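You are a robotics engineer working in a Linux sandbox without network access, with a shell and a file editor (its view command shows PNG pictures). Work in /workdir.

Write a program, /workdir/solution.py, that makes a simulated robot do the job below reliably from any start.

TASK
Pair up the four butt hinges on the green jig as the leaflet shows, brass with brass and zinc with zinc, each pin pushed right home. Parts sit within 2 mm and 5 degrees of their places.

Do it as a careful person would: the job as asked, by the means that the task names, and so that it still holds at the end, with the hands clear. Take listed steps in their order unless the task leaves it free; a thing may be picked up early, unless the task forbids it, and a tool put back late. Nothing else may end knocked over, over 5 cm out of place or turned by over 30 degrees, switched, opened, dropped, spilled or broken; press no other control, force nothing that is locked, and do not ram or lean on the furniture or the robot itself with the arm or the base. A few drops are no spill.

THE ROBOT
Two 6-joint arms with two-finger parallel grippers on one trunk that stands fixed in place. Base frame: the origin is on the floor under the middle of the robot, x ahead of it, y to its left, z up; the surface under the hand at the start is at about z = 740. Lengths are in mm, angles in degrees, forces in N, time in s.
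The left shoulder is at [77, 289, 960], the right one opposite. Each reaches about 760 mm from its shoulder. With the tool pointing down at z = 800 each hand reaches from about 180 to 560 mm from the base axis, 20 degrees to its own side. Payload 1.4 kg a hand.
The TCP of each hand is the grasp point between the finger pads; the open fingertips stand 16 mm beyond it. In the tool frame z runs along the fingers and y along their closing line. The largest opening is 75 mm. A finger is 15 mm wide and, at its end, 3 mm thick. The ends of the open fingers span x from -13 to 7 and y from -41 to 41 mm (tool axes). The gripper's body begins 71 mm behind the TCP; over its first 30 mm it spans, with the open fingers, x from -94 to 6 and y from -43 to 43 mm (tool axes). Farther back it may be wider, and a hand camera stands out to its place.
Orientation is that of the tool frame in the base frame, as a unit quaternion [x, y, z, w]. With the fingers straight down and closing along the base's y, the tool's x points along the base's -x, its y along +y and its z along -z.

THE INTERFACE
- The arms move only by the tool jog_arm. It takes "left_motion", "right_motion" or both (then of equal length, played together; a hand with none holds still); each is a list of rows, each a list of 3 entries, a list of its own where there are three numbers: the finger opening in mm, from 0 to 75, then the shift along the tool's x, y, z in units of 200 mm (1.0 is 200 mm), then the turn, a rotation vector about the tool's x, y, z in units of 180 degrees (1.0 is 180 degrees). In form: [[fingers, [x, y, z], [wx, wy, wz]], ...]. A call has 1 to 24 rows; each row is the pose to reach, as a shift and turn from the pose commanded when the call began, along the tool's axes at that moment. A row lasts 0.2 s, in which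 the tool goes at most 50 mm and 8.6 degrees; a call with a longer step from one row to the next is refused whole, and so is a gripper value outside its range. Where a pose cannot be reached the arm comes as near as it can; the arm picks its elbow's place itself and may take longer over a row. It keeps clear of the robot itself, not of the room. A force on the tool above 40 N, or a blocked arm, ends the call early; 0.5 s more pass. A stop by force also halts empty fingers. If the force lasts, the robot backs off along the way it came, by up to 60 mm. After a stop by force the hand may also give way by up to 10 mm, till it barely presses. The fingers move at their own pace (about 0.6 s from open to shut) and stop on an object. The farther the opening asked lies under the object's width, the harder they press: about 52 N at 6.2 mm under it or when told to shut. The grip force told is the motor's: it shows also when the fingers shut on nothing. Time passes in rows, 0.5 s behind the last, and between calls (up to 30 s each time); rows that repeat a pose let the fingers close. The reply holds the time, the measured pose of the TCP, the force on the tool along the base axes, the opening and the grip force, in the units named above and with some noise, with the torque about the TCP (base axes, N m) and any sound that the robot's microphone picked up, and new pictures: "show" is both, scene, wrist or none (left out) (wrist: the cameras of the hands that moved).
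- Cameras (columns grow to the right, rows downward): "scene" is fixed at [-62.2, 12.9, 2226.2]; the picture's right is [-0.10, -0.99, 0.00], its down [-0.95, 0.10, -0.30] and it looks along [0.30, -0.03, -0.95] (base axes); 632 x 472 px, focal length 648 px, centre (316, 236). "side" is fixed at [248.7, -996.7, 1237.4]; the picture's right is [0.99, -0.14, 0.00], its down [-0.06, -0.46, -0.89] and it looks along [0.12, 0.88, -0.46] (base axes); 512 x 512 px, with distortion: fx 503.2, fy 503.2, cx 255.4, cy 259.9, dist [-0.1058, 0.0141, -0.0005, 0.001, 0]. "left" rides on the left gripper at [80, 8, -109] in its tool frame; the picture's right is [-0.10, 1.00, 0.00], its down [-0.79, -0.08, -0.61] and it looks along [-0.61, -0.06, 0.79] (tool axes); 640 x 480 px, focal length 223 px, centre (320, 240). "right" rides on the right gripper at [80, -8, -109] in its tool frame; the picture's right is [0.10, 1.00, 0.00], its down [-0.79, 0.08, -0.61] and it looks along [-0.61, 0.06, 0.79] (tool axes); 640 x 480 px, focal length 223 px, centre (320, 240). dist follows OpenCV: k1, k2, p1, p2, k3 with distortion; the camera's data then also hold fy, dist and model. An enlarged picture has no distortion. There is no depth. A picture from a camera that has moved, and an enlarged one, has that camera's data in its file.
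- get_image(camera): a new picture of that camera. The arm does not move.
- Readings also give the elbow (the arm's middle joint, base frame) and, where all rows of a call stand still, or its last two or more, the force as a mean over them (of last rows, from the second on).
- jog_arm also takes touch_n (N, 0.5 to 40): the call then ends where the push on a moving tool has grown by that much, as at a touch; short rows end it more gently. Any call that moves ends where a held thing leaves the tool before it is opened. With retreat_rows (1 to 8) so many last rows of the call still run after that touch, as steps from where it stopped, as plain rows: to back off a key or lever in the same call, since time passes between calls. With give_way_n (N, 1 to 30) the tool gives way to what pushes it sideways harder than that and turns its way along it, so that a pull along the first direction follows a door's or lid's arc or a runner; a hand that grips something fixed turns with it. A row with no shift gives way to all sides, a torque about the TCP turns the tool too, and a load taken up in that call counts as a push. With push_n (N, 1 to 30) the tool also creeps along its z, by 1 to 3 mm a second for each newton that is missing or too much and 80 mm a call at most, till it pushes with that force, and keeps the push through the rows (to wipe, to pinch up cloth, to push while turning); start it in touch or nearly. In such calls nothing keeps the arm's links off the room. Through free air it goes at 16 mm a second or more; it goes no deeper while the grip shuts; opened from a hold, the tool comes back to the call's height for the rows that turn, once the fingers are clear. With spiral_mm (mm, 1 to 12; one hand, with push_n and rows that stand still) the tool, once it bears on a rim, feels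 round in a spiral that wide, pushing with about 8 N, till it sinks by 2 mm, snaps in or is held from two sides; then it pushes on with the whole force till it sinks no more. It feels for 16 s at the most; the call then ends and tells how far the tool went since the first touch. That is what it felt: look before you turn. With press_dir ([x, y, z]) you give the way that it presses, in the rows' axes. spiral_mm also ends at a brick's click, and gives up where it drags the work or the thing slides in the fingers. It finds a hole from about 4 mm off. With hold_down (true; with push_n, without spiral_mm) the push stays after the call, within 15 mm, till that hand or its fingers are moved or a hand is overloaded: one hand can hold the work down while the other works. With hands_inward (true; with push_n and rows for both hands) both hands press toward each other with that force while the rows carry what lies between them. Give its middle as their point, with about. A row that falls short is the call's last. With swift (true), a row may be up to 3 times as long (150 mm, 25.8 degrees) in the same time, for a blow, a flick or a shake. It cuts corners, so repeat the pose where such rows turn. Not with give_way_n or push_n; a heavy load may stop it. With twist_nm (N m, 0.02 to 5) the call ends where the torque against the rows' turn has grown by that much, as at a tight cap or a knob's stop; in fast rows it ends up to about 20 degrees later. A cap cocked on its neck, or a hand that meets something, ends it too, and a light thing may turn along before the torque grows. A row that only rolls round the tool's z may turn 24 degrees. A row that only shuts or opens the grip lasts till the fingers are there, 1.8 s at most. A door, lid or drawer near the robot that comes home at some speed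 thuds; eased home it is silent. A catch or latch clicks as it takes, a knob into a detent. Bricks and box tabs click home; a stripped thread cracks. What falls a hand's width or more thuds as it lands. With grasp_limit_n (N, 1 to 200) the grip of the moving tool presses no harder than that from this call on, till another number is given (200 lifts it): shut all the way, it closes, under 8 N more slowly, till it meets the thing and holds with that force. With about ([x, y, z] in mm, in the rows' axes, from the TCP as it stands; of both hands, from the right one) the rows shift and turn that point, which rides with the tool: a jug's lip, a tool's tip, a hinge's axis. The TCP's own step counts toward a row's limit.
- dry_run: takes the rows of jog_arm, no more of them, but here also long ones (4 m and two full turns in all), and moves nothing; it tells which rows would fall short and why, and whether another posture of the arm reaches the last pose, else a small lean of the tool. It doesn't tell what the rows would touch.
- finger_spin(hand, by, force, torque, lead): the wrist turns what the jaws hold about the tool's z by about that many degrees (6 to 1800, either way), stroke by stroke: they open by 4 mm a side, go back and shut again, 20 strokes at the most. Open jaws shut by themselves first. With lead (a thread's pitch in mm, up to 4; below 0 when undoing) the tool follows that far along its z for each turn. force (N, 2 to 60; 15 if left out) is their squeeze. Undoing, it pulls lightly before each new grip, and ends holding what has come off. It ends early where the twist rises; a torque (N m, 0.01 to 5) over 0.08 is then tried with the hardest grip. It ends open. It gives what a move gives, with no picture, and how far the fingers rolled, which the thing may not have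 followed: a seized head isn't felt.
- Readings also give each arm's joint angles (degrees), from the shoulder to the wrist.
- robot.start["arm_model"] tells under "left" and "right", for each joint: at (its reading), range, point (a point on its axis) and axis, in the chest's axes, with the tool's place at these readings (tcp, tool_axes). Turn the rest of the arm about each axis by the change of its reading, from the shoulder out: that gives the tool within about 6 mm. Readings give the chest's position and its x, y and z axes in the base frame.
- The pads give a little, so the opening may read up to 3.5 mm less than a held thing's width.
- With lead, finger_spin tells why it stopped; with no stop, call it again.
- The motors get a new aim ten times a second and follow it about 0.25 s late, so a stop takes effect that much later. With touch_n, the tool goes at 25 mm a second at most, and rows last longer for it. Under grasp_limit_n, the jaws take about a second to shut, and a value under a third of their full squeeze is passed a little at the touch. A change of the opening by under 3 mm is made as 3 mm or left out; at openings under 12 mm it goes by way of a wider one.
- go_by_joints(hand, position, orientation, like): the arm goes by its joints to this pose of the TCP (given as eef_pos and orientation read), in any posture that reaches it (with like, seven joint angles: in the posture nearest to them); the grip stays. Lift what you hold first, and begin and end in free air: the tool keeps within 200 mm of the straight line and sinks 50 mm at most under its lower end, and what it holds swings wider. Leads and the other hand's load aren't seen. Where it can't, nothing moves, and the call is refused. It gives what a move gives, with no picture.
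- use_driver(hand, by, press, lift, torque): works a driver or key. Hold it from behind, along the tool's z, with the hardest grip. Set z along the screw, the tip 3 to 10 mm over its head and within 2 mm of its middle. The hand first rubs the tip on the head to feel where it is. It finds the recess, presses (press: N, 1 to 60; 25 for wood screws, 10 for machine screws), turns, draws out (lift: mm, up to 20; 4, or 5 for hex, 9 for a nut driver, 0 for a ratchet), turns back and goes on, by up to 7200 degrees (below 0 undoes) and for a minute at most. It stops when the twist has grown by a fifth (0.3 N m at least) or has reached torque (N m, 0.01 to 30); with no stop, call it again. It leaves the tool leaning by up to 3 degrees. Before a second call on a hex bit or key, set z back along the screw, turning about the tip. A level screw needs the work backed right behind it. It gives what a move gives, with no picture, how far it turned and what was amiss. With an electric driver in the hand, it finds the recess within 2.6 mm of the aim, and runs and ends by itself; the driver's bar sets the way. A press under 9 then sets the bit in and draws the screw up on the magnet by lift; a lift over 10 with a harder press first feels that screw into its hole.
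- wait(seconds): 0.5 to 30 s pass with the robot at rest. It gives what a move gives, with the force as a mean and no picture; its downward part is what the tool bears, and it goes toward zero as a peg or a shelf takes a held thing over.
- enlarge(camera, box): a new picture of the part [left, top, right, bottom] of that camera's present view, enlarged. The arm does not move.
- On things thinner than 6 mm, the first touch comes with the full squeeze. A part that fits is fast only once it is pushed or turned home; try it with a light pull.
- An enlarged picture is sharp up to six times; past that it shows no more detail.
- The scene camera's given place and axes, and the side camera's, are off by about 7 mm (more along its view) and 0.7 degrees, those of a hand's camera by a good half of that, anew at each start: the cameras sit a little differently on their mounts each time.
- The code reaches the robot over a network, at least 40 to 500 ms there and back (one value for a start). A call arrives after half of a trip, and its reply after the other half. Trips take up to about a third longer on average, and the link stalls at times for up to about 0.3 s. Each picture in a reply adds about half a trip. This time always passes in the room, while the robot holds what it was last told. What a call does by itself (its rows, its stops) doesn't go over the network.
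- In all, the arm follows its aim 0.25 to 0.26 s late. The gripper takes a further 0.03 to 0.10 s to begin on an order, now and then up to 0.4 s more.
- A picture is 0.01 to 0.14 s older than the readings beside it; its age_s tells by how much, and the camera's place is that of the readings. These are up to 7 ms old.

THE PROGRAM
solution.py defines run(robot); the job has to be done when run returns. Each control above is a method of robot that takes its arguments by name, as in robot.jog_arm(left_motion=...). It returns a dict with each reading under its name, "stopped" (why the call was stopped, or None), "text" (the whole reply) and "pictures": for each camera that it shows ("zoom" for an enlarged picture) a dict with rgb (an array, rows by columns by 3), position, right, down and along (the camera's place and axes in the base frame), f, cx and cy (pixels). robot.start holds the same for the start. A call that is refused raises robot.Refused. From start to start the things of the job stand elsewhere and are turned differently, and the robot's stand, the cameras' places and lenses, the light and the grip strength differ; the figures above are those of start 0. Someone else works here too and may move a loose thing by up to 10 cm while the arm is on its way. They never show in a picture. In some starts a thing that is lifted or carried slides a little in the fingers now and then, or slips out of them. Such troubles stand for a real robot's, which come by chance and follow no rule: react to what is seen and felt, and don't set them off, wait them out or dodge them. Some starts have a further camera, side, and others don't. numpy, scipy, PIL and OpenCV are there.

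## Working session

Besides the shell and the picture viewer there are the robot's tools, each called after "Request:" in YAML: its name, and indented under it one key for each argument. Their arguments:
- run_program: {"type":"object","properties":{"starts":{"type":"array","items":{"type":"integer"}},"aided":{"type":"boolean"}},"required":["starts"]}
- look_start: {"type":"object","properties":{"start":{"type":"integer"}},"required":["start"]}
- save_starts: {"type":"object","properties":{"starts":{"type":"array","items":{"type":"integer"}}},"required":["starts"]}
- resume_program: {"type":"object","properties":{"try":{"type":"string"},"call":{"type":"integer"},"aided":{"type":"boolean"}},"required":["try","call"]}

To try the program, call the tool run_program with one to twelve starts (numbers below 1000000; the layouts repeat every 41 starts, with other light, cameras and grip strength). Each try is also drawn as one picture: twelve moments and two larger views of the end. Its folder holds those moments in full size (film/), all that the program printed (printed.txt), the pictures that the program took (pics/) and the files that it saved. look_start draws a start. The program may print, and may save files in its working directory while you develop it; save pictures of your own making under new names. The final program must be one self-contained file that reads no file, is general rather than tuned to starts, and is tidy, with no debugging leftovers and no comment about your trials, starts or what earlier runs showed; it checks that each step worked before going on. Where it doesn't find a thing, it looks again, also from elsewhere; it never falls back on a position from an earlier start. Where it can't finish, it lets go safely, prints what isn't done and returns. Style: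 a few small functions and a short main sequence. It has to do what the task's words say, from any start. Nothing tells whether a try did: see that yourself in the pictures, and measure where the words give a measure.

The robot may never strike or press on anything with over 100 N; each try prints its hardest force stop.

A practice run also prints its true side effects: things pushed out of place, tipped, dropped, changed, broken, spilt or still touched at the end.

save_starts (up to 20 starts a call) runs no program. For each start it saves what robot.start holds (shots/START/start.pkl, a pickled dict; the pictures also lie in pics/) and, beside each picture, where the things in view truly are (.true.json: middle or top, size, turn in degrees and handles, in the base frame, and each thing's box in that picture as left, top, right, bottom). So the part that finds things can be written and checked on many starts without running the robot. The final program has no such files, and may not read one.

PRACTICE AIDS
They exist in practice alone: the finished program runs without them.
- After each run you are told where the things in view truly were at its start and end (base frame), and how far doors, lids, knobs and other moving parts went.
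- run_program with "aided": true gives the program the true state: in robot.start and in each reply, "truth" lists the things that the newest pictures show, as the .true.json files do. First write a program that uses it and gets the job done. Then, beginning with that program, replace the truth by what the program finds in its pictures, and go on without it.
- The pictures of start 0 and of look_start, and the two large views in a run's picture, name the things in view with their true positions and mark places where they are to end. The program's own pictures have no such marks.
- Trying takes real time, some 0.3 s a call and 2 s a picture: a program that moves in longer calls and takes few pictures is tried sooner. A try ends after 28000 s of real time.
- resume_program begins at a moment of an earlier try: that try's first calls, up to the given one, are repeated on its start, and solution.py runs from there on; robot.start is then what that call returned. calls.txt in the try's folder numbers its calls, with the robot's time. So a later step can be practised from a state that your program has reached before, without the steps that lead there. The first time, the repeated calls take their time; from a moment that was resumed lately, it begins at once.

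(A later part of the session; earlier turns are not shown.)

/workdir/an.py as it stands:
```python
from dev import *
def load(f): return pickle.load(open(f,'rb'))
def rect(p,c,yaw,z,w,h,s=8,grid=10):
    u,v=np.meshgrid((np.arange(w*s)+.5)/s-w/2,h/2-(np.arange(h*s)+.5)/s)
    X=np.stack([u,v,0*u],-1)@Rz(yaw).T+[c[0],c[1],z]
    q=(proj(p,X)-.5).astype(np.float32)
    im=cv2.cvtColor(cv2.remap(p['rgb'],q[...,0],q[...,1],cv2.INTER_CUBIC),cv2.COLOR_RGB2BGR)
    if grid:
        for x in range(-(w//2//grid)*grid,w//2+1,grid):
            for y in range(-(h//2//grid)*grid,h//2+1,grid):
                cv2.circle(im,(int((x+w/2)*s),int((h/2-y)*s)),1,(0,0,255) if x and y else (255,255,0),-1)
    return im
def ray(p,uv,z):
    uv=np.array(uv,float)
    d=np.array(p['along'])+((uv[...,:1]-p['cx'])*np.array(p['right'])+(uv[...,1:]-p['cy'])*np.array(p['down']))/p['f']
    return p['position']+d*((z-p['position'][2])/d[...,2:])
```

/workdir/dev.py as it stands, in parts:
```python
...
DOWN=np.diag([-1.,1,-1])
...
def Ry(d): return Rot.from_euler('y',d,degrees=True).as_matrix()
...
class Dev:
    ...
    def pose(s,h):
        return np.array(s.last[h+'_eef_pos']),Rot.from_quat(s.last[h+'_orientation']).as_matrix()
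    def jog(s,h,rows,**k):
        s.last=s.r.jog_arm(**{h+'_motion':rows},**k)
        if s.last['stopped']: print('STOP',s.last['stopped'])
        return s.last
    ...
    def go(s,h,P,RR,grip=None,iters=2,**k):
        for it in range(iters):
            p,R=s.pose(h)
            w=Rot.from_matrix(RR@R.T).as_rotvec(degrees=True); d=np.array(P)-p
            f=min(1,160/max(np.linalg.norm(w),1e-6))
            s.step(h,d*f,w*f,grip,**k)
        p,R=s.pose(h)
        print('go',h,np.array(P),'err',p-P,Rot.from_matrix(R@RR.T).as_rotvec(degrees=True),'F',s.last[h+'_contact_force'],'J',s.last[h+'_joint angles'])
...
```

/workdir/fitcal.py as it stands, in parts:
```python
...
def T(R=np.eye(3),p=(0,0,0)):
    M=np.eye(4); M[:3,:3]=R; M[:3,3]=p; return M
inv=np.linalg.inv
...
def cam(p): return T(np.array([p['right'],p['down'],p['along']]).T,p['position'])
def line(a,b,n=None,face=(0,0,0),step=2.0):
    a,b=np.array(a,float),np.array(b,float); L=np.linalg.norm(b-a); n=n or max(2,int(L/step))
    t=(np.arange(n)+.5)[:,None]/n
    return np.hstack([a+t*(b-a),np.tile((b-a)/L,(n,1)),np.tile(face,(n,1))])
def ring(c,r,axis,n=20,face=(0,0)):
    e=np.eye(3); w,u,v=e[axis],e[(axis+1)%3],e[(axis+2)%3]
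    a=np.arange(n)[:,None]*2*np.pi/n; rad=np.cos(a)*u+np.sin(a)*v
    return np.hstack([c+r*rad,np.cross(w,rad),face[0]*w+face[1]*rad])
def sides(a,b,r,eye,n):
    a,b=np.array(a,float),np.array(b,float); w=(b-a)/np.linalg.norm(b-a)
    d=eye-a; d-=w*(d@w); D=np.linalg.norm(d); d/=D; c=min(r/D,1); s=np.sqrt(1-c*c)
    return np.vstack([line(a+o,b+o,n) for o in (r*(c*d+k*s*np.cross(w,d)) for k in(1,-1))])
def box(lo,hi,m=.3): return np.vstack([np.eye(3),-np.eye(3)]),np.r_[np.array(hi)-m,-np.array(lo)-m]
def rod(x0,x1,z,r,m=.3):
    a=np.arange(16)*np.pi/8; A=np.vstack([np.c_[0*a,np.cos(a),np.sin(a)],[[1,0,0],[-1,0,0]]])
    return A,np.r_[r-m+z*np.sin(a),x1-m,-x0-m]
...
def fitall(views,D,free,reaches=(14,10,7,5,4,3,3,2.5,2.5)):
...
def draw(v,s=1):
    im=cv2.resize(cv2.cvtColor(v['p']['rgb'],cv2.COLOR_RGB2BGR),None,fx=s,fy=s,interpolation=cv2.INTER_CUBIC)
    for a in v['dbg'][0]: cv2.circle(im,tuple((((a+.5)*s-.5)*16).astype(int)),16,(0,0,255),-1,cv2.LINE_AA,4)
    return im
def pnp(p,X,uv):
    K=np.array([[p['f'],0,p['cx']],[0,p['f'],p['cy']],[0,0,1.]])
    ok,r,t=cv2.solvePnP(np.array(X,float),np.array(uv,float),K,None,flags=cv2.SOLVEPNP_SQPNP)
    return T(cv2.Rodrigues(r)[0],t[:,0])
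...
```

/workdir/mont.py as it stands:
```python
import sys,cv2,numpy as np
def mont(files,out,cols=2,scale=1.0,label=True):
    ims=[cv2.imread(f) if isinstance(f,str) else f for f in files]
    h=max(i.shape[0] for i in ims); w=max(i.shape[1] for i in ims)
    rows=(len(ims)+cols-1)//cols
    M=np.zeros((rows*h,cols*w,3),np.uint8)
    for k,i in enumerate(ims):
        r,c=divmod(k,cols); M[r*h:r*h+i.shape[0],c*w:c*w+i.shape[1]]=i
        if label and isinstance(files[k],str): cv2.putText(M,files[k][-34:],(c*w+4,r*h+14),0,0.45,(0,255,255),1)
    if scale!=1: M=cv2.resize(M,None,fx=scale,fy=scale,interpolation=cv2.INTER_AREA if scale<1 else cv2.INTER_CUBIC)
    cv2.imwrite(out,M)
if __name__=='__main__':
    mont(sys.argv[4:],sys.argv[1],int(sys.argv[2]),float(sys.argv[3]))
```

View /workdir/m.png

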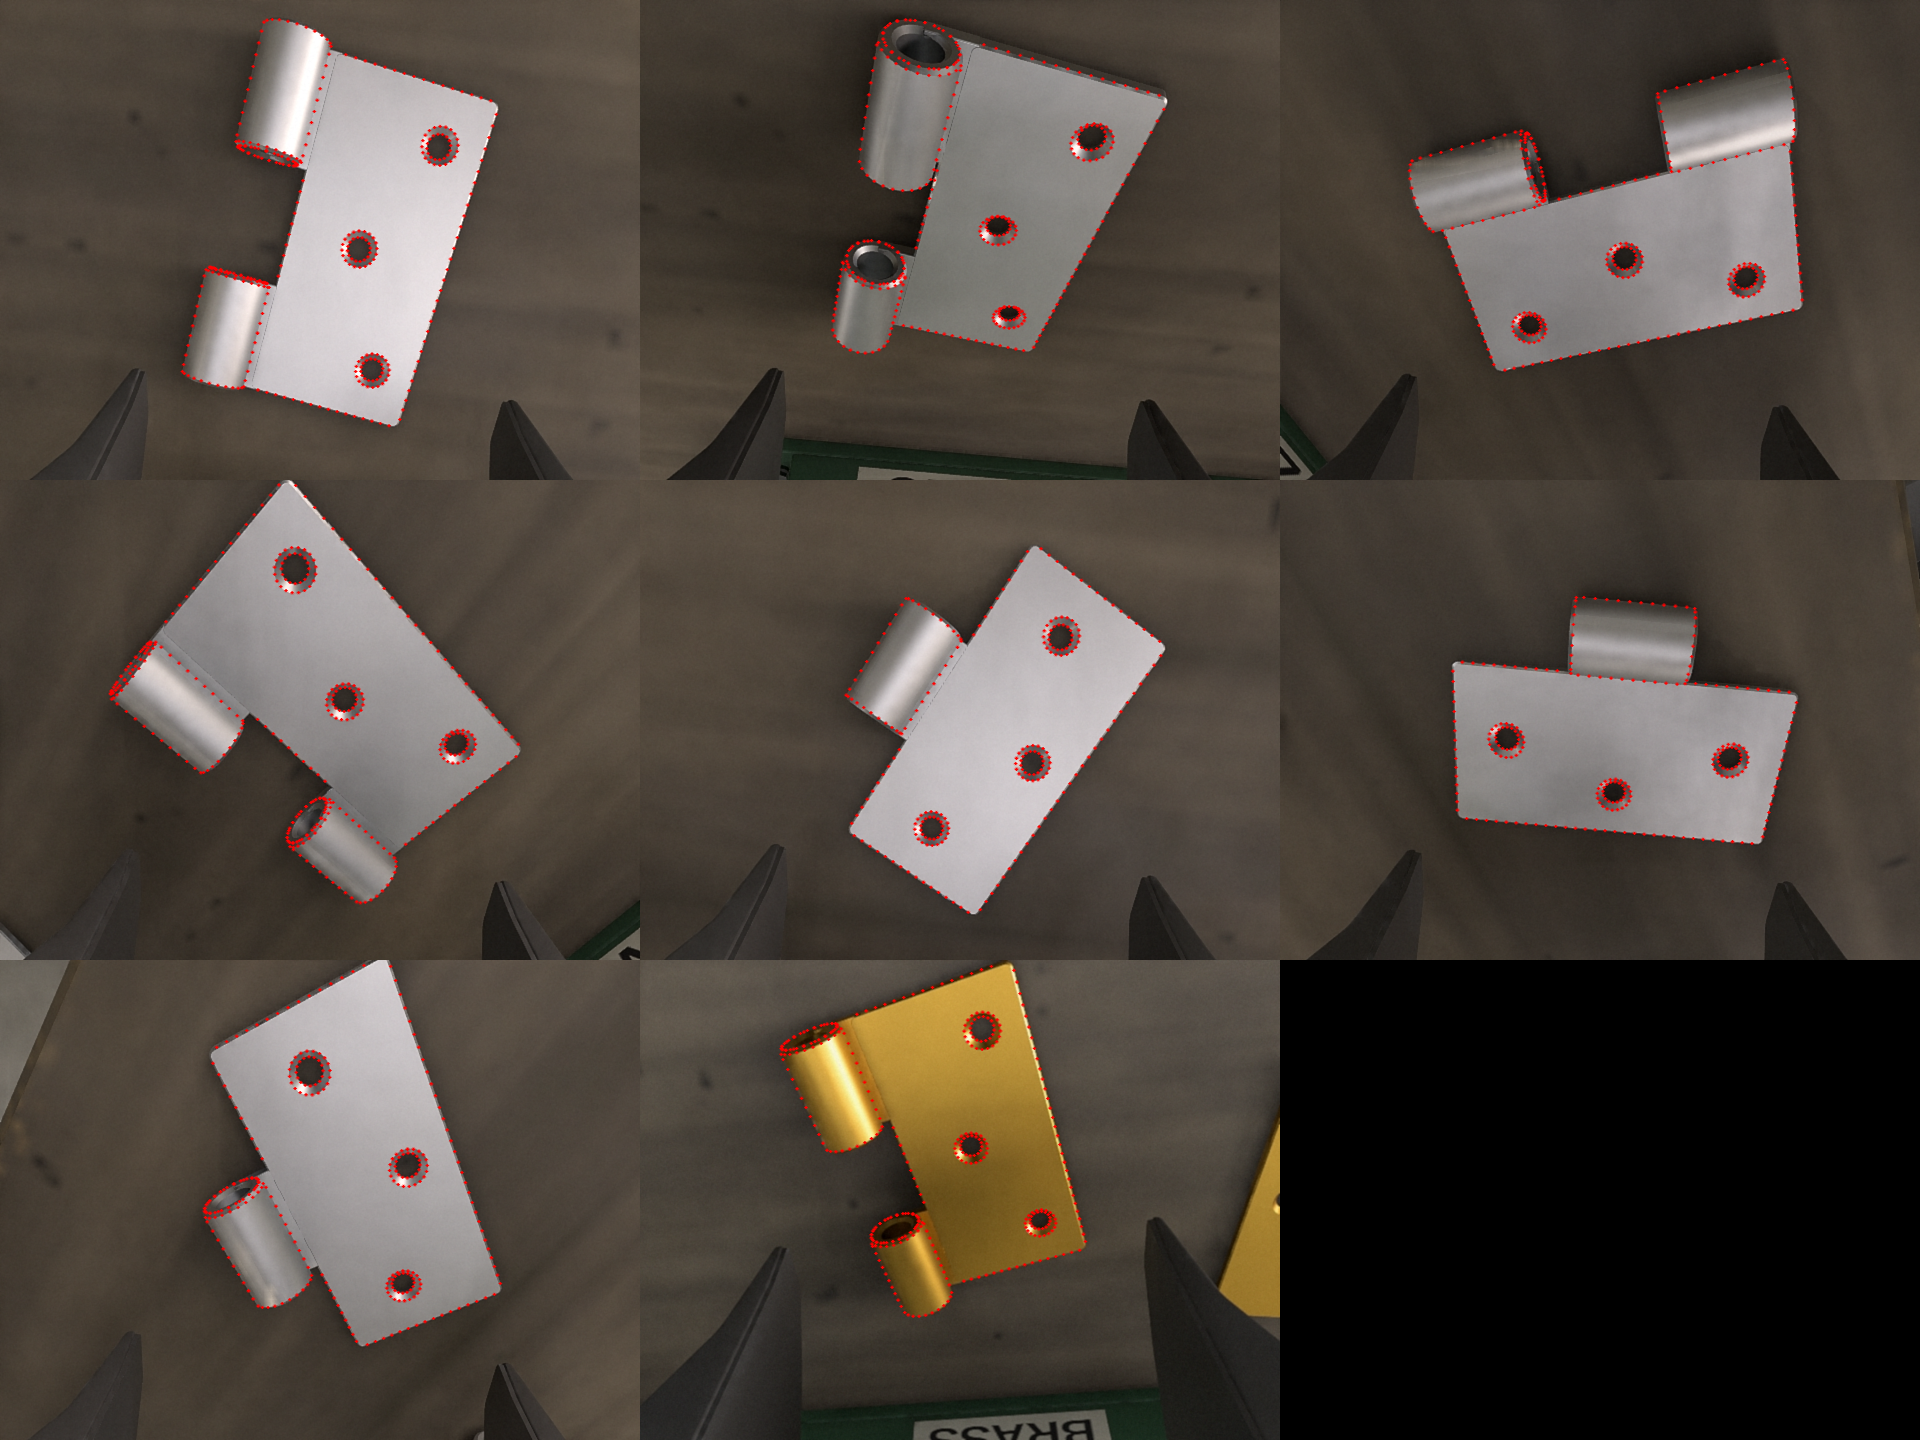

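```bash
cd /workdir; cat > c2.py <<'E'
from fitcal import *
from mont import mont
R='runs/004_start0/'; R3='runs/003_start0/'
k=4/3
def jig(D,eye):
    E=[];S=[box((D['xf'],-D['yl'],-D['H']),(D['xb'],D['yl'],0)),box((D['xi'],-D['yl'],0),(D['xb'],D['yl'],D['hf']))]
    for st in(-1.5,-.5,.5,1.5):
        for y in(D['a'],-25):
            for x in(26,-26):
                c=np.array([x,st*D['pitch']+y,0])
                E+=[ring(c+[0,0,D['h']],D['r'],2,16,(.7,.7)),ring(c+[0,0,D['ht']],D['rt'],2,10),ring(c,D['r'],2,16,(0,1))]
    L=D['yl']
    E+=[line((D['xf'],-L,0),(D['xf'],L,0),100),line((D['xi'],-L,D['hf']),(D['xi'],L,D['hf']),100),line((D['xb'],-L,D['hf']),(D['xb'],L,D['hf']),100),line((D['xi'],-L,0),(D['xi'],L,0),100,(-1,0,0)),line((D['xf'],-L,-D['H']),(D['xf'],L,-D['H']),100,(-1,0,0))]
    for s in(1,-1): E+=[line((D['xf'],s*L,0),(D['xi'],s*L,0),20),line((D['xi'],s*L,D['hf']),(D['xb'],s*L,D['hf']),4)]
    return np.vstack(E),S
pg=lambda st,side,x:(x*26,(1.5-st)*106+(36 if side==0 else -25),5)
V=[]
def add(f,X,uv):
    p=load(f+'.pkl')['pic']; V.append(dict(p=p,M=pnp(p,X,uv),model=jig))
X=[pg(2,1,-1),pg(2,0,-1),pg(2,1,1),pg(2,0,1),pg(1,1,1)]
p=load(R+'jig0.pkl')['pic']; print(ray(p,np.array([(88,54),(270,74),(101,244),(247,257),(440,277)])*k,770))
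X=[pg(3,0,-1),pg(2,1,-1),pg(3,0,1),pg(2,1,1),pg(2,0,1)]
X=[pg(2,1,-1),pg(2,0,-1),pg(2,1,1),pg(2,0,1),pg(1,1,1)] if 0 else X
add(R+'jig0',X,np.array([(88,54),(270,74),(101,244),(247,257),(440,277)])*k)
add(R+'jig1',X,np.array([(71,80),(261,102),(98,228),(239,243),(425,262)])*k)
add(R+'jig2',[X[2],X[0],X[1],X[3]] if 0 else [X[2],X[1],X[3],pg(2,0,-1)],np.array([(112,72),(364,156),(191,226),(414,328)])*k) if 0 else None
add(R3+'a2z',[pg(1,0,-1),pg(0,1,-1),pg(1,1,1),pg(1,0,1),pg(0,1,1)],[(220,104),(424,85),(33,316),(255,298),(425,287)])
add(R3+'a2',[pg(0,0,-1),pg(0,0,1),pg(0,1,-1),pg(1,0,-1),pg(2,1,-1),pg(2,1,1)],[(443,148),(429,213),(353,156),(290,162),(70,183),(116,237)])
add(R3+'sc1',[pg(0,0,1),pg(0,1,1),pg(1,0,1),pg(1,1,1),pg(0,0,-1),pg(1,1,-1)],[(184,291),(331,277),(440,267),(587,253),(192,411),(599,372)])
add(R3+'sc2',[pg(1,1,1),pg(2,0,1),pg(3,1,1),pg(1,1,-1),pg(3,1,-1)],[(41,253),(149,242),(548,204),(53,372),(566,322)])
add(R3+'a3z',[pg(1,0,-1),pg(0,1,-1),pg(1,0,1),pg(0,1,1)],[(187,57),(501,29),(237,336),(502,315)])
for v in V:
    W=cam(v['p'])@v['M']; print(W[:3,3],Rot.from_matrix(W[:3,:3]).as_euler('xyz',degrees=True))
D=dict(xf=-38,xi=38.5,xb=46.5,yl=212,H=22,hf=12,a=36,pitch=106,h=3.5,ht=5.3,r=2.4,rt=1)
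D=fitall(V,D,list(D),(20,14,10,6,4,3,2.5))
for v in V:
    W=cam(v['p'])@v['M']; print(W[:3,3],Rot.from_matrix(W[:3,:3]).as_euler('xyz',degrees=True))
mont([draw(v) for v in V[:6]],'m.png',3)
E
time python3 c2.py
```

```text
[[ 411.13 -171.28  770.  ]
 [ 411.18 -125.44  770.  ]
 [ 463.37 -170.93  770.  ]
 [ 463.43 -125.45  770.  ]
 [ 464.52  -62.59  770.  ]]
[436.15 -47.57 770.09] [1.48 1.57 0.19]
[437.78 -49.71 767.12] [1.12 1.96 0.35]
[437.99 -48.8  763.93] [ 0.53  0.44 -0.  ]
[437.58 -48.12 764.55] [ 0.21  0.94 -0.02]
[440.   -49.34 772.  ] [-0.11 -0.48 -0.3 ]
[440.3  -49.29 771.56] [ 0.13 -0.56 -0.11]
[436.38 -51.46 766.59] [-0.41  0.76 -0.33]
{'xf': -39.26, 'xi': 42.64, 'xb': 42.64, 'yl': 213.14, 'H': 19.29, 'hf': 12.96, 'a': 36.29, 'pitch': 106.58, 'h': 4.03, 'ht': 4.04, 'r': 2.6, 'rt': 2.6} median res 0.17412596092611382
[437.08 -47.13 769.56] [1.13 1.01 0.03]
[438.77 -49.26 767.5 ] [0.84 1.23 0.24]
[438.64 -49.51 764.74] [ 0.28 -0.23  0.  ]
[438.39 -49.16 764.75] [ 0.24  0.72 -0.06]
[443.14 -49.89 765.79] [ 0.11 -1.39 -0.12]
[442.69 -49.75 767.2 ] [ 0.62 -1.3   0.04]
[437.45 -52.13 765.53] [ 0.22  0.08 -0.22]
real	0m51.301s
user	0m57.790s
sys	0m0.271s
```

View /workdir/m.png

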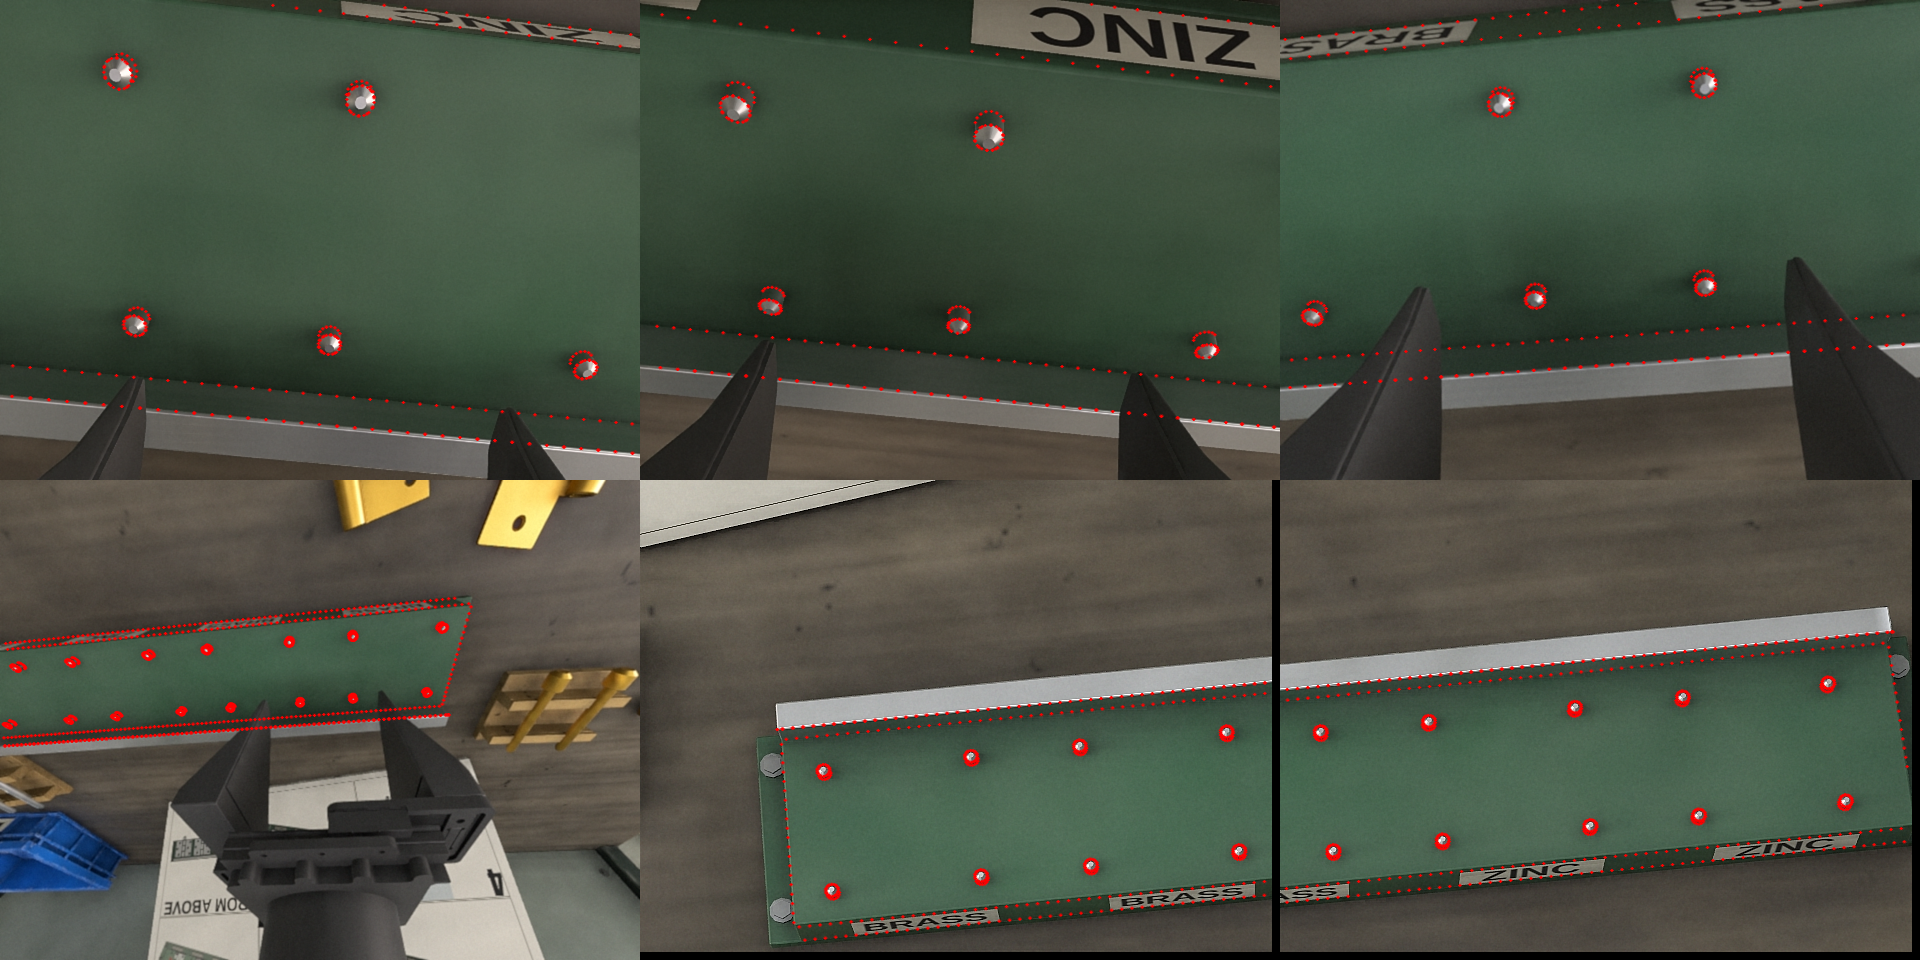

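```bash
cd /workdir; sed -i 's/^D=dict(xf.*/D=dict(xf=-38.5,xi=42.6,xb=52.5,yl=213,H=25,hf=13,a=36.3,pitch=106.5,h=4,ht=5.6,r=2.5,rt=1)/; s/(20,14,10,6,4,3,2.5))/(2.5,2.5,2.5,2.5,2,2))/; s/^D=fitall(V,D,list(D)/D=fitall(V,D,[],(10,6,4,3)); D=fitall(V,D,list(D)/' c2.py; python3 c2.py | tail -8
cat > c3.py <<'E'
from fitcal import *
from mont import mont
R='runs/004_start0/'
k=4/3
def pin(D,eye):
    a,b,c,d,e=D['a'],D['b'],0,D['d'],D['e']
    E=[ring([a,0,0],D['r0'],0,20),ring([b,0,0],7,0,30),ring([0,0,0],7,0,30),sides((b,0,0),(0,0,0),7,eye,10),sides((1,0,0),(d,0,0),D['r'],eye,40),ring([d,0,0],D['r'],0,16,(1,0.4)),ring([e,0,0],D['r1'],0,16,(1,1))]
    return np.vstack(E),[rod(b,0,0,7),rod(0,d,0,D['r']),rod(a,b,0,D['r0'])]
D=dict(a=-16,b=-13,r0=4,d=70,e=75,r=3.8,r1=2)
V=[]
for n,h,t in(('pin0',(239,134),(264,318)),('pin1',(231,128),(244,308)),('pin2',(322,137),(68,287)),('pin3',(252,118),(204,333))):
    p=load(R+n+'.pkl')['pic']
    best=None
    for z in np.arange(750,785,.5):
        A,B=ray(p,np.array([h,t])*k,z)
        e=abs(np.linalg.norm(A-B)-87)
        if best is None or e<best[0]: best=(e,A,B)
    _,A,B=best; print(A,B)
    yaw=np.degrees(np.arctan2(*(B-A)[1::-1]))
    W=T(Rz(yaw),A+(B-A)*12/87); M=inv(cam(p))@W
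    V.append(dict(p=p,M=M,model=pin))
D=fitall(V,D,[],(14,10,8,6)); D=fitall(V,D,list(D),(5,4,3,3,2.5))
for v in V:
    W=cam(v['p'])@v['M']; print(W[:3,3],W[:3,0])
mont([draw(v,1.4) for v in V],'m.png',2)
E
python3 c3.py
```

```text
{'xf': -38.05, 'xi': 42.44, 'xb': 53.93, 'yl': 212.67, 'H': 30.5, 'hf': 13.21, 'a': 36.19, 'pitch': 106.41, 'h': 3.9, 'ht': 5.57, 'r': 2.61, 'rt': 1.07} median res 0.2002126750491127
[436.89 -47.25 770.06] [1.17 0.96 0.06]
[438.71 -49.39 767.61] [1.02 0.73 0.3 ]
[438.42 -49.3  765.19] [0.44 0.14 0.01]
[437.28 -49.11 765.79] [ 0.23 -0.57 -0.09]
[442.48 -49.7  767.71] [ 0.25 -0.85 -0.08]
[442.49 -49.72 767.76] [ 0.35 -0.95 -0.03]
[437.36 -51.91 765.81] [ 0.27  0.1  -0.21]
[ 525.89 -346.48  755.5 ] [ 611.97 -334.33  755.5 ]
[ 532.14 -349.8   754.  ] [ 618.14 -337.14  754.  ]
[ 516.1  -346.82  763.5 ] [ 602.4  -336.08  763.5 ]
[ 520.36 -348.29  760.  ] [ 606.66 -337.19  760.  ]
{'a': -16.0, 'b': -13.0, 'r0': 4.0, 'd': 70.0, 'e': 75.0, 'r': 3.8, 'r1': 2.0} median res 0.4991234506578095
{'a': -15.52, 'b': -12.49, 'r0': 4.0, 'd': 70.02, 'e': 74.45, 'r': 4.03, 'r1': 2.4} median res 0.11072161687161143
[ 530.51 -345.53  764.67] [ 0.99  0.14 -0.01]
[ 538.25 -347.81  763.08] [ 0.99  0.14 -0.  ]
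[ 528.28 -345.7   762.67] [0.99 0.13 0.  ]
[ 527.95 -348.16  764.1 ] [ 0.99  0.13 -0.  ]
```

View /workdir/m.png

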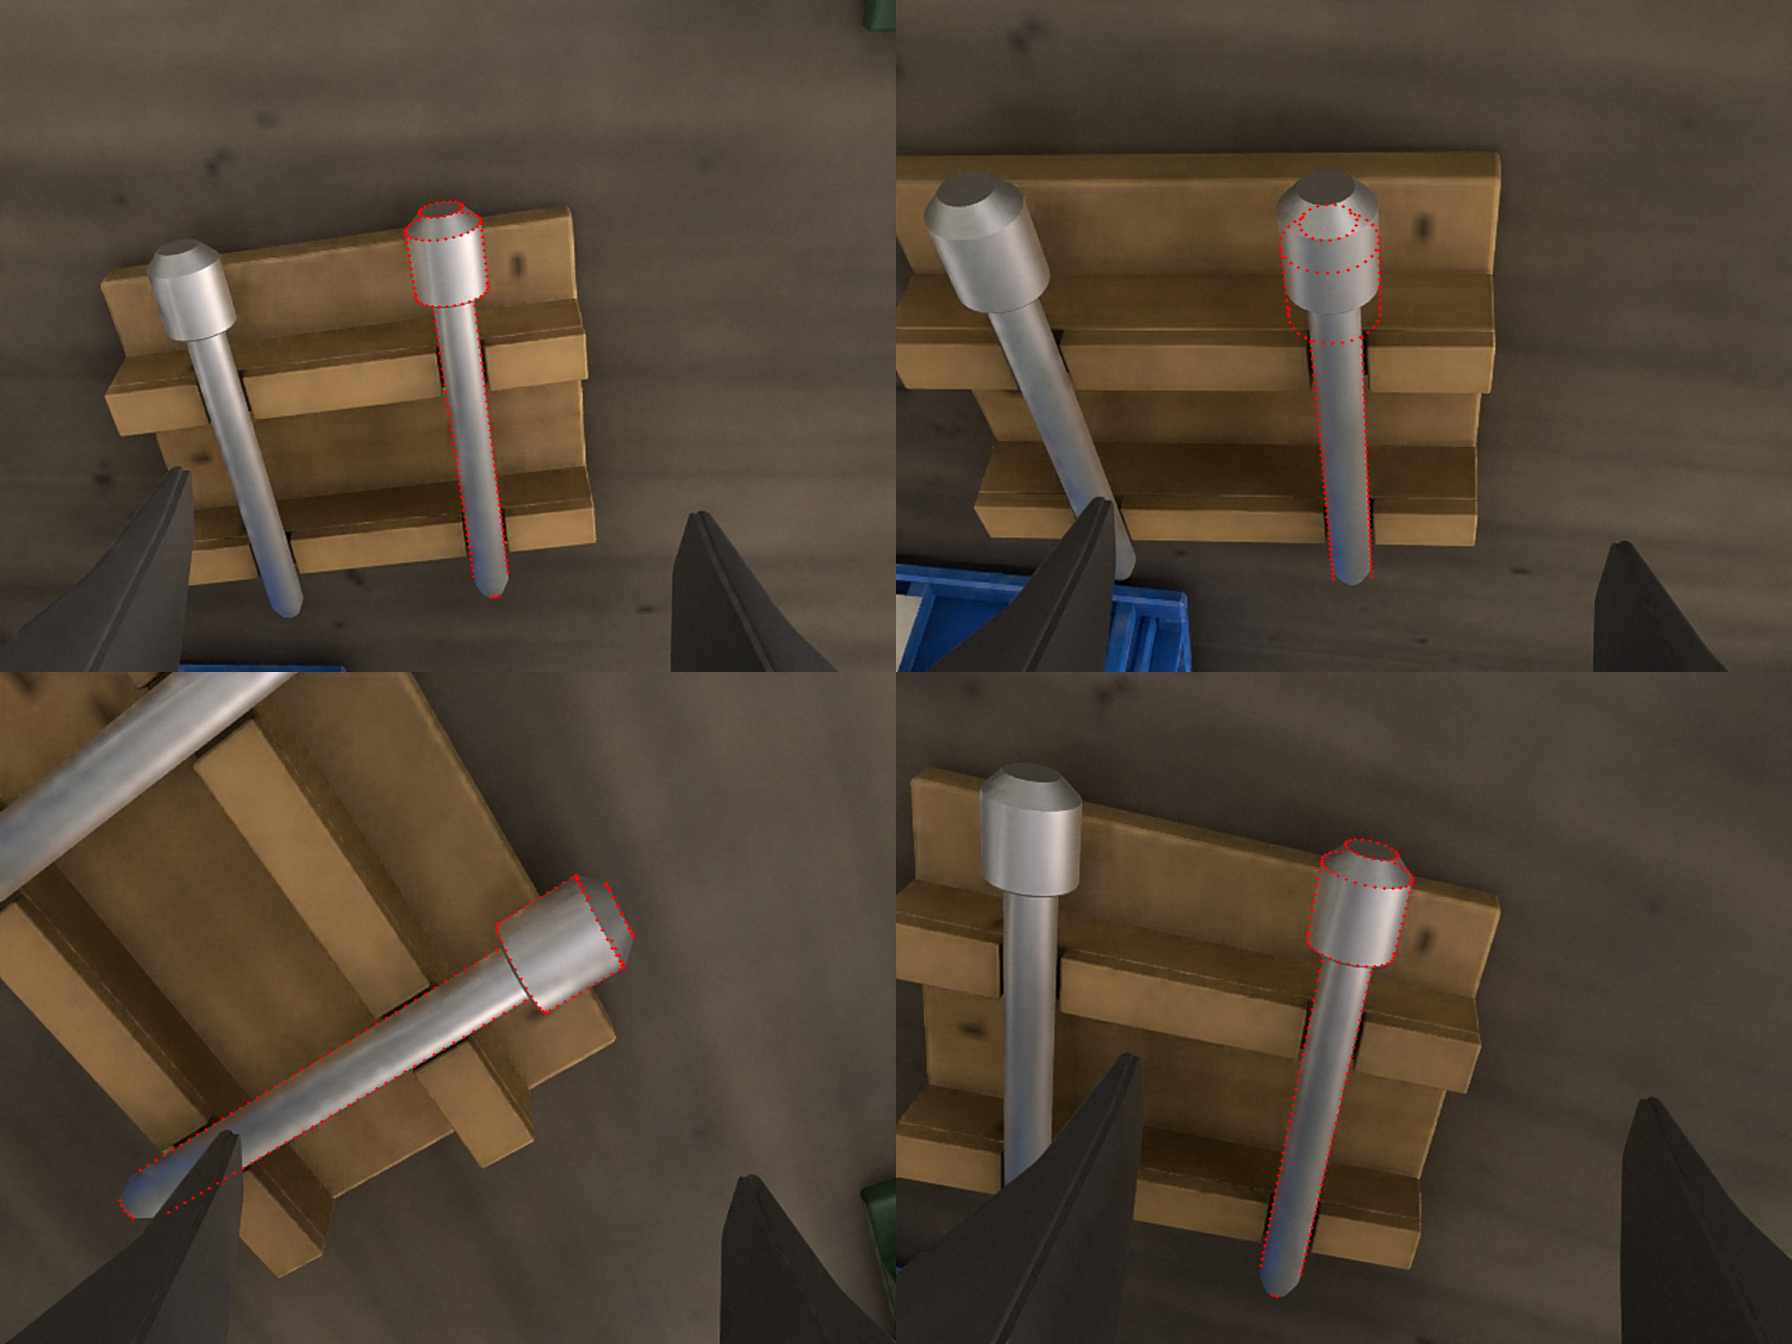

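```bash
cd /workdir
cat >> dev.py <<'E'
def T(R=np.eye(3),p=(0,0,0)):
    M=np.eye(4); M[:3,:3]=R; M[:3,3]=p; return M
inv=np.linalg.inv
class Kin:
    def __init__(s,start,h):
        m=start['arm_model'][h]; k=[0,1,3,4,5,6]; c=np.array(start['chest position'])
        s.at,s.range,s.axis=(np.array(m[n],float)[k] for n in('at','range','axis')); s.point=np.array(m['point'])[k]+c
        s.axis/=np.linalg.norm(s.axis,axis=1)[:,None]
        s.home=T(Rot.from_matrix(np.array(m['tool_axes']).T).as_matrix(),np.array(m['tcp'])+c)
    def fk(s,q,jac=False):
        M=np.eye(4); A=[];P=[]
        for a,p,d in zip(s.axis,s.point,np.radians(q-s.at)):
            A.append(M[:3,:3]@a); P.append(M[:3,:3]@p+M[:3,3])
            R=cv2.Rodrigues(a*d)[0]; M=M@T(R,p-R@p)
        M=M@s.home
        if jac: return M,np.vstack([np.cross(A,M[:3,3]-P).T*np.pi/180,np.array(A).T])
        return M
def row(g,D): return [g,list(D[:3,3]/200),list(Rot.from_matrix(D[:3,:3]).as_rotvec(degrees=True)/180)]
E
cat > solution.py <<'E'
import sys,os; sys.path.insert(0,'/workdir')
from dev import *
def run(robot):
    d=Dev(robot); h='left'; K=Kin(robot.start,h)
    d.go('right',[300,-420,950],DOWN)
    d.go(h,[400,100,850],DOWN,iters=3)
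    Q=lambda: np.array(d.last[h+'_joint angles'])[[0,1,3,4,5,6]]
    q0=Q(); print(K.fk(q0)[:3,3],d.pose(h)[0])
    cmd=q0.copy(); log=[]
    def to(qs,**k):
        nonlocal cmd
        C=inv(K.fk(cmd)); d.jog(h,[row(75,C@K.fk(q)) for q in qs],**k); cmd=qs[-1].copy()
        log.append((cmd-q0,Q()-q0,d.pose(h),d.last[h+'_contact_force'],d.last[h+'_moment']))
    sg=np.array([1,1,-1,1,1,1.])*[1,1,1,2,2,2]
    for a in list(np.arange(0,1.6,.15))+list(np.arange(1.5,-1.6,-.15))+list(np.arange(-1.5,0.1,.15)):
        to([q0+a*sg]); print(round(a,2),Q()-cmd,d.last[h+'_contact_force'],d.last[h+'_moment'])
    for i in range(4):
        d.last=robot.wait(seconds=2); print('wait',Q()-cmd,d.pose(h)[0])
    pickle.dump(log,open('log.pkl','wb'))
E
```

```text
(no output)
```

Request:
run_program:
  starts: [0]

```text
start 0: the program ran to its end; ended at 53 s after 52 calls; force stops 0; side effects: none; picture: runs/005_start0/film.png
truly, at the start (base frame, mm): brass two-knuckle leaf middle [309.0, 99.0, 747.0], turned -77.0 degrees; brass one-knuckle leaf middle [333.0, 202.0, 747.0], turned -99.0 degrees; brass hinge pin middle [502.0, 300.0, 766.0], turned -93.0 degrees; brass two-knuckle leaf middle [482.0, 393.0, 747.0], turned -71.0 degrees; brass one-knuckle leaf middle [376.0, 450.0, 747.0], turned -166.0 degrees; brass hinge pin middle [500.0, 250.0, 766.0], turned -93.0 degrees; zinc two-knuckle leaf middle [295.0, -211.0, 747.0], turned -99.0 degrees; zinc one-knuckle leaf middle [257.0, -340.0, 747.0], turned 61.0 degrees; zinc hinge pin middle [559.0, -346.0, 766.0], turned -82.0 degrees; zinc two-knuckle leaf middle [366.0, -398.0, 747.0], turned -161.0 degrees; zinc one-knuckle leaf middle [352.0, -530.0, 747.0], turned -44.0 degrees; zinc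 hinge pin middle [565.0, -395.0, 766.0], turned -82.0 degrees; brass pin rest middle [507.0, 275.0, 753.0], turned -93.0 degrees; butt hinge leaflet middle [704.0, 34.0, 873.0], turned -82.0 degrees; zinc pin rest middle [567.0, -370.0, 753.0], turned -82.0 degrees
truly, at the end (base frame, mm): brass two-knuckle leaf middle [309.0, 99.0, 747.0], turned -77.0 degrees; brass one-knuckle leaf middle [333.0, 202.0, 747.0], turned -99.0 degrees; brass hinge pin middle [502.0, 300.0, 766.0], turned -93.0 degrees; brass two-knuckle leaf middle [482.0, 393.0, 747.0], turned -71.0 degrees; brass one-knuckle leaf middle [376.0, 450.0, 747.0], turned -166.0 degrees; brass hinge pin middle [500.0, 250.0, 766.0], turned -93.0 degrees; zinc two-knuckle leaf middle [295.0, -211.0, 747.0], turned -99.0 degrees; zinc one-knuckle leaf middle [257.0, -340.0, 747.0], turned 61.0 degrees; zinc hinge pin middle [559.0, -346.0, 766.0], turned -82.0 degrees; zinc two-knuckle leaf middle [366.0, -398.0, 747.0], turned -161.0 degrees; zinc one-knuckle leaf middle [352.0, -530.0, 747.0], turned -44.0 degrees; zinc hinge pin middle [565.0, -395.0, 766.0], turned -82.0 degrees; brass pin rest middle [507.0, 275.0, 753.0], turned -93.0 degrees; butt hinge leaflet middle [704.0, 34.0, 873.0], turned -82.0 degrees; zinc pin rest middle [567.0, -370.0, 753.0], turned -82.0 degrees
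 [0.02, 0.01, 0.0]
1.05 [ 0.55 -0.35  1.05 -0.2   0.1   0.3 ] [-0.5, 0.3, 0.2] [0.0, -0.03, -0.06]
0.9 [ 0.5 -0.2  0.9 -0.3  0.2  0.4] [0.3, -0.9, 0.9] [0.04, 0.04, 0.09]
0.75 [ 0.55 -0.15  0.75 -0.3   0.    0.2 ] [5.4, -3.3, 0.2] [0.06, -0.03, 0.01]
0.6 [0.6 0.1 0.6 0.  0.3 0.5] [1.4, -1.3, -0.2] [0.07, -0.02, 0.05]
0.45 [ 0.55  0.15  0.45 -0.2   0.2   0.3 ] [5.1, -3.4, 0.0] [0.06, 0.0, 0.0]
0.3 [ 0.5  0.3  1.  -0.6  0.1  0.1] [5.1, -3.4, 0.0] [0.07, 0.04, 0.05]
0.15 [ 0.45  0.45  1.15 -0.6   0.2   0.4 ] [5.9, -3.8, -0.6] [0.06, 0.02, 0.02]
0.0 [ 0.5  0.6  0.9 -0.2  0.3  0.2] [1.3, -1.8, -1.6] [0.05, -0.01, 0.03]
-0.15 [ 0.45  0.75  1.05 -0.5   0.2   0.2 ] [-2.8, 1.2, -0.4] [0.01, -0.03, -0.05]
-0.3 [ 0.6  0.8  0.9 -0.3  0.2  0.4] [3.2, -2.3, 0.2] [0.06, 0.0, 0.06]
-0.45 [ 0.65  0.95  0.75 -0.2   0.5   0.3 ] [2.3, -1.8, -1.5] [0.05, 0.01, 0.07]
-0.6 [ 0.5  0.8  0.7 -0.4  0.2  0.6] [3.4, -2.3, -1.3] [0.07, -0.04, 0.06]
-0.75 [ 0.65  1.05  0.55 -0.1   0.3   0.5 ] [-0.1, -0.2, -0.7] [0.04, -0.05, 0.03]
-0.9 [ 0.7  1.1  0.4 -0.1  0.5  0.4] [2.9, -2.1, -0.9] [0.08, -0.07, 0.05]
-1.05 [ 0.55  0.85  0.75 -0.4   0.3   0.2 ] [-0.5, 0.6, -0.6] [-0.01, -0.04, -0.02]
-1.2 [ 0.5  1.   0.5 -0.1  0.2  0.4] [1.1, -0.7, -1.3] [0.01, -0.02, 0.04]
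-1.35 [ 0.65  1.05  0.65 -0.3   0.4   0.4 ] [1.0, -1.6, -0.8] [0.05, 0.03, 0.08]
-1.5 [ 0.5  0.8  0.9 -0.6  0.2  0.2] [0.9, 0.1, -0.5] [0.0, -0.03, -0.03]
-1.5 [ 0.5  0.8  0.9 -0.6  0.2  0.2] [1.9, -1.7, -0.2] [0.04, -0.02, 0.03]
-1.35 [ 0.35  0.65  1.05 -0.3   0.   -0.1 ] [-4.9, 2.3, -2.2] [-0.09, -0.02, -0.03]
-1.2 [ 0.2  0.5  1.2 -0.5 -0.4 -0.4] [0.2, -0.1, -0.1] [-0.04, 0.0, -0.04]
-1.05 [ 0.15  0.35  1.35 -0.7  -0.6  -0.5 ] [-1.3, -0.1, -1.0] [-0.05, -0.05, -0.05]
-0.9 [ 0.1  0.2  1.3 -0.7 -0.6 -0.5] [-1.6, 1.6, -0.3] [-0.01, 0.0, -0.03]
-0.75 [-0.05  0.05  1.45 -1.   -0.7  -0.4 ] [-0.5, 0.2, -0.7] [-0.05, -0.01, -0.05]
-0.6 [-0.1 -0.1  1.5 -0.9 -1.  -0.7] [-2.2, 1.7, -0.7] [-0.07, -0.06, -0.06]
-0.45 [ 0.05 -0.25  1.45 -0.6  -0.9  -0.5 ] [-3.0, 2.4, -0.1] [-0.03, 0.0, 0.03]
-0.3 [ 0.1 -0.3  1.1 -0.3 -0.7 -0.3] [-4.6, 2.8, 0.1] [-0.1, -0.02, -0.06]
-0.15 [-0.05 -0.55  1.25 -0.7  -1.   -0.6 ] [-1.1, 1.3, -0.5] [-0.06, 0.0, 0.0]
-0.0 [ 0.1 -0.6  1.4 -0.7 -0.7 -0.5] [-7.1, 4.1, -0.2] [-0.02, -0.08, 0.05]
wait [ 0.1 -0.6  1.4 -0.7 -0.7 -0.5] [393.4  99.6 846.4]
wait [ 0.1 -0.6  1.3 -0.7 -0.6 -0.5] [393.4  99.5 846.4]
wait [ 0.1 -0.6  1.3 -0.7 -0.6 -0.5] [393.5  99.5 846.4]
wait [ 0.1 -0.6  1.3 -0.7 -0.6 -0.5] [393.5  99.4 846.4]
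```

```bash
cd /workdir; cat $(ls -d runs/* | tail -1)/printed.txt | head -30
```

```text
go right [ 300 -420  950] err [ 0.5 -0.6  0.3] [-0.11  0.    0.11] F [-1.5, 1.0, -0.7] J [-22.9, 8.4, 0.0, 102.3, 69.2, 90.1, -23.0]
go left [400 100 850] err [-2.7  0.4 -2.9] [ 0.    0.34 -0.11] F [2.8, -0.2, 1.0] J [27.6, 40.3, 0.0, 80.5, 59.5, 89.8, 27.5]
[397.25 100.02 847.53] [397.3 100.4 847.1]
0.0 [0. 0. 0. 0. 0. 0.] [1.2, -0.3, 0.9] [0.04, 0.02, 0.05]
0.15 [-0.15 -0.15  0.25 -0.3  -0.3  -0.3 ] [1.7, 0.0, 0.0] [0.03, 0.02, 0.04]
0.3 [-0.1 -0.3  0.5 -0.5 -0.5 -0.4] [1.0, 0.1, -0.1] [-0.02, -0.01, -0.02]
0.45 [-0.05 -0.35  0.55 -0.2  -0.7  -0.7 ] [-5.3, 3.2, -0.1] [-0.07, -0.02, -0.04]
0.6 [-0.  -0.5  0.7 -0.3 -0.7 -0.4] [1.3, -0.4, 0.8] [-0.05, 0.0, -0.02]
0.75 [ 0.05 -0.65  0.85 -0.4  -0.7  -0.7 ] [-2.8, 1.2, -0.7] [-0.07, 0.04, -0.02]
0.9 [ 0.  -0.8  1.  -0.7 -0.8 -0.6] [-2.7, 1.8, 0.6] [-0.07, 0.03, -0.06]
1.05 [ 0.05 -0.75  1.15 -0.8  -0.8  -0.7 ] [-0.1, 0.3, -0.6] [-0.07, -0.01, -0.02]
1.2 [ 0.1 -0.7  1.3 -0.8 -0.7 -0.4] [-7.2, 4.6, -0.2] [-0.1, 0.02, -0.03]
1.35 [-0.05 -0.65  1.25 -0.5  -0.8  -0.3 ] [-5.1, 3.7, -0.3] [-0.06, 0.0, -0.04]
1.5 [ 0.2 -0.8  1.5 -0.9 -0.8 -0.5] [-1.5, 1.4, 0.5] [-0.03, 0.02, -0.04]
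1.5 [ 0.2 -0.8  1.5 -0.9 -0.8 -0.5] [-1.2, 1.2, 0.6] [-0.04, 0.02, -0.06]
1.35 [ 0.35 -0.65  1.25 -0.6  -0.5  -0.2 ] [-5.9, 2.9, -0.6] [-0.07, 0.02, -0.04]
1.2 [ 0.4 -0.5  1.1 -0.5 -0.3  0. ] [0.0, 0.6, 0.7] [0.02, 0.01, 0.0]
1.05 [ 0.55 -0.35  1.05 -0.2   0.1   0.3 ] [-0.5, 0.3, 0.2] [0.0, -0.03, -0.06]
0.9 [ 0.5 -0.2  0.9 -0.3  0.2  0.4] [0.3, -0.9, 0.9] [0.04, 0.04, 0.09]
0.75 [ 0.55 -0.15  0.75 -0.3   0.    0.2 ] [5.4, -3.3, 0.2] [0.06, -0.03, 0.01]
0.6 [0.6 0.1 0.6 0.  0.3 0.5] [1.4, -1.3, -0.2] [0.07, -0.02, 0.05]
0.45 [ 0.55  0.15  0.45 -0.2   0.2   0.3 ] [5.1, -3.4, 0.0] [0.06, 0.0, 0.0]
0.3 [ 0.5  0.3  1.  -0.6  0.1  0.1] [5.1, -3.4, 0.0] [0.07, 0.04, 0.05]
0.15 [ 0.45  0.45  1.15 -0.6   0.2   0.4 ] [5.9, -3.8, -0.6] [0.06, 0.02, 0.02]
0.0 [ 0.5  0.6  0.9 -0.2  0.3  0.2] [1.3, -1.8, -1.6] [0.05, -0.01, 0.03]
-0.15 [ 0.45  0.75  1.05 -0.5   0.2   0.2 ] [-2.8, 1.2, -0.4] [0.01, -0.03, -0.05]
-0.3 [ 0.6  0.8  0.9 -0.3  0.2  0.4] [3.2, -2.3, 0.2] [0.06, 0.0, 0.06]
-0.45 [ 0.65  0.95  0.75 -0.2   0.5   0.3 ] [2.3, -1.8, -1.5] [0.05, 0.01, 0.07]
-0.6 [ 0.5  0.8  0.7 -0.4  0.2  0.6] [3.4, -2.3, -1.3] [0.07, -0.04, 0.06]
-0.75 [ 0.65  1.05  0.55 -0.1   0.3   0.5 ] [-0.1, -0.2, -0.7] [0.04, -0.05, 0.03]
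```

```bash
cd /workdir; cat > solution.py <<'E'
import sys,os; sys.path.insert(0,'/workdir')
from dev import *
def run(robot):
    d=Dev(robot); h='left'; K=Kin(robot.start,h); rng=np.random.default_rng(0)
    d.go('right',[300,-420,950],DOWN)
    d.go(h,[430,60,830],Ry(-10)@DOWN,iters=3)
    Q=lambda: np.array(d.last[h+'_joint angles'])[[0,1,3,4,5,6]]
    q0=Q(); C0=K.fk(q0); cmd=C0.copy(); _,J=K.fk(q0,True)
    def to(Ms,**k):
        nonlocal cmd
        d.jog(h,[row(75,inv(cmd)@M) for M in Ms],**k); cmd=Ms[-1]
    def dq(M,x):
        v=J@x; return T(Rot.from_rotvec(v[3:],degrees=True).as_matrix()@M[:3,:3],M[:3,3]+v[:3])
    up=lambda M,z: T(p=(0,0,z))@M
    db=np.array([.5,-.9,.9,.7,.7,.7])
    P={'none':lambda M:[M],
     'up1':lambda M:[up(M,12)]*2+[M],
     'up4':lambda M:[up(M,12)]*2+[up(M,z) for z in(9,6,3,0)],
     'j1':lambda M:[dq(M,db*2.5)]*3+[M],
     'j3':lambda M:[dq(M,db*2.5)]*3+[dq(M,db*a) for a in(1.6,.8,0)],
     'dith1':lambda M:[dq(M,db*a*(-1)**i) for i,a in enumerate(np.linspace(2,0,16))],
     'dith2':lambda M:[dq(M,db*a*(-1)**i) for i,a in enumerate(np.linspace(1.6,0,12)) for _ in(0,1)],
     'dith3':lambda M:[dq(M,db*a*(-1)**i) for i,a in enumerate(np.linspace(2.5,0,24))],
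     }
    for n,f in P.items():
        E=[]
        for i in range(10):
            M=T(p=rng.uniform(-3,3,3))@C0; to(f(M)); p,R=d.pose(h)
            E.append(np.r_[p-M[:3,3],Rot.from_matrix(R@M[:3,:3].T).as_rotvec(degrees=True)])
        E=np.array(E); print(n,'mean',E.mean(0),'std',E.std(0),'t',d.last['time_s'])
E
```

```text
(no output)
```

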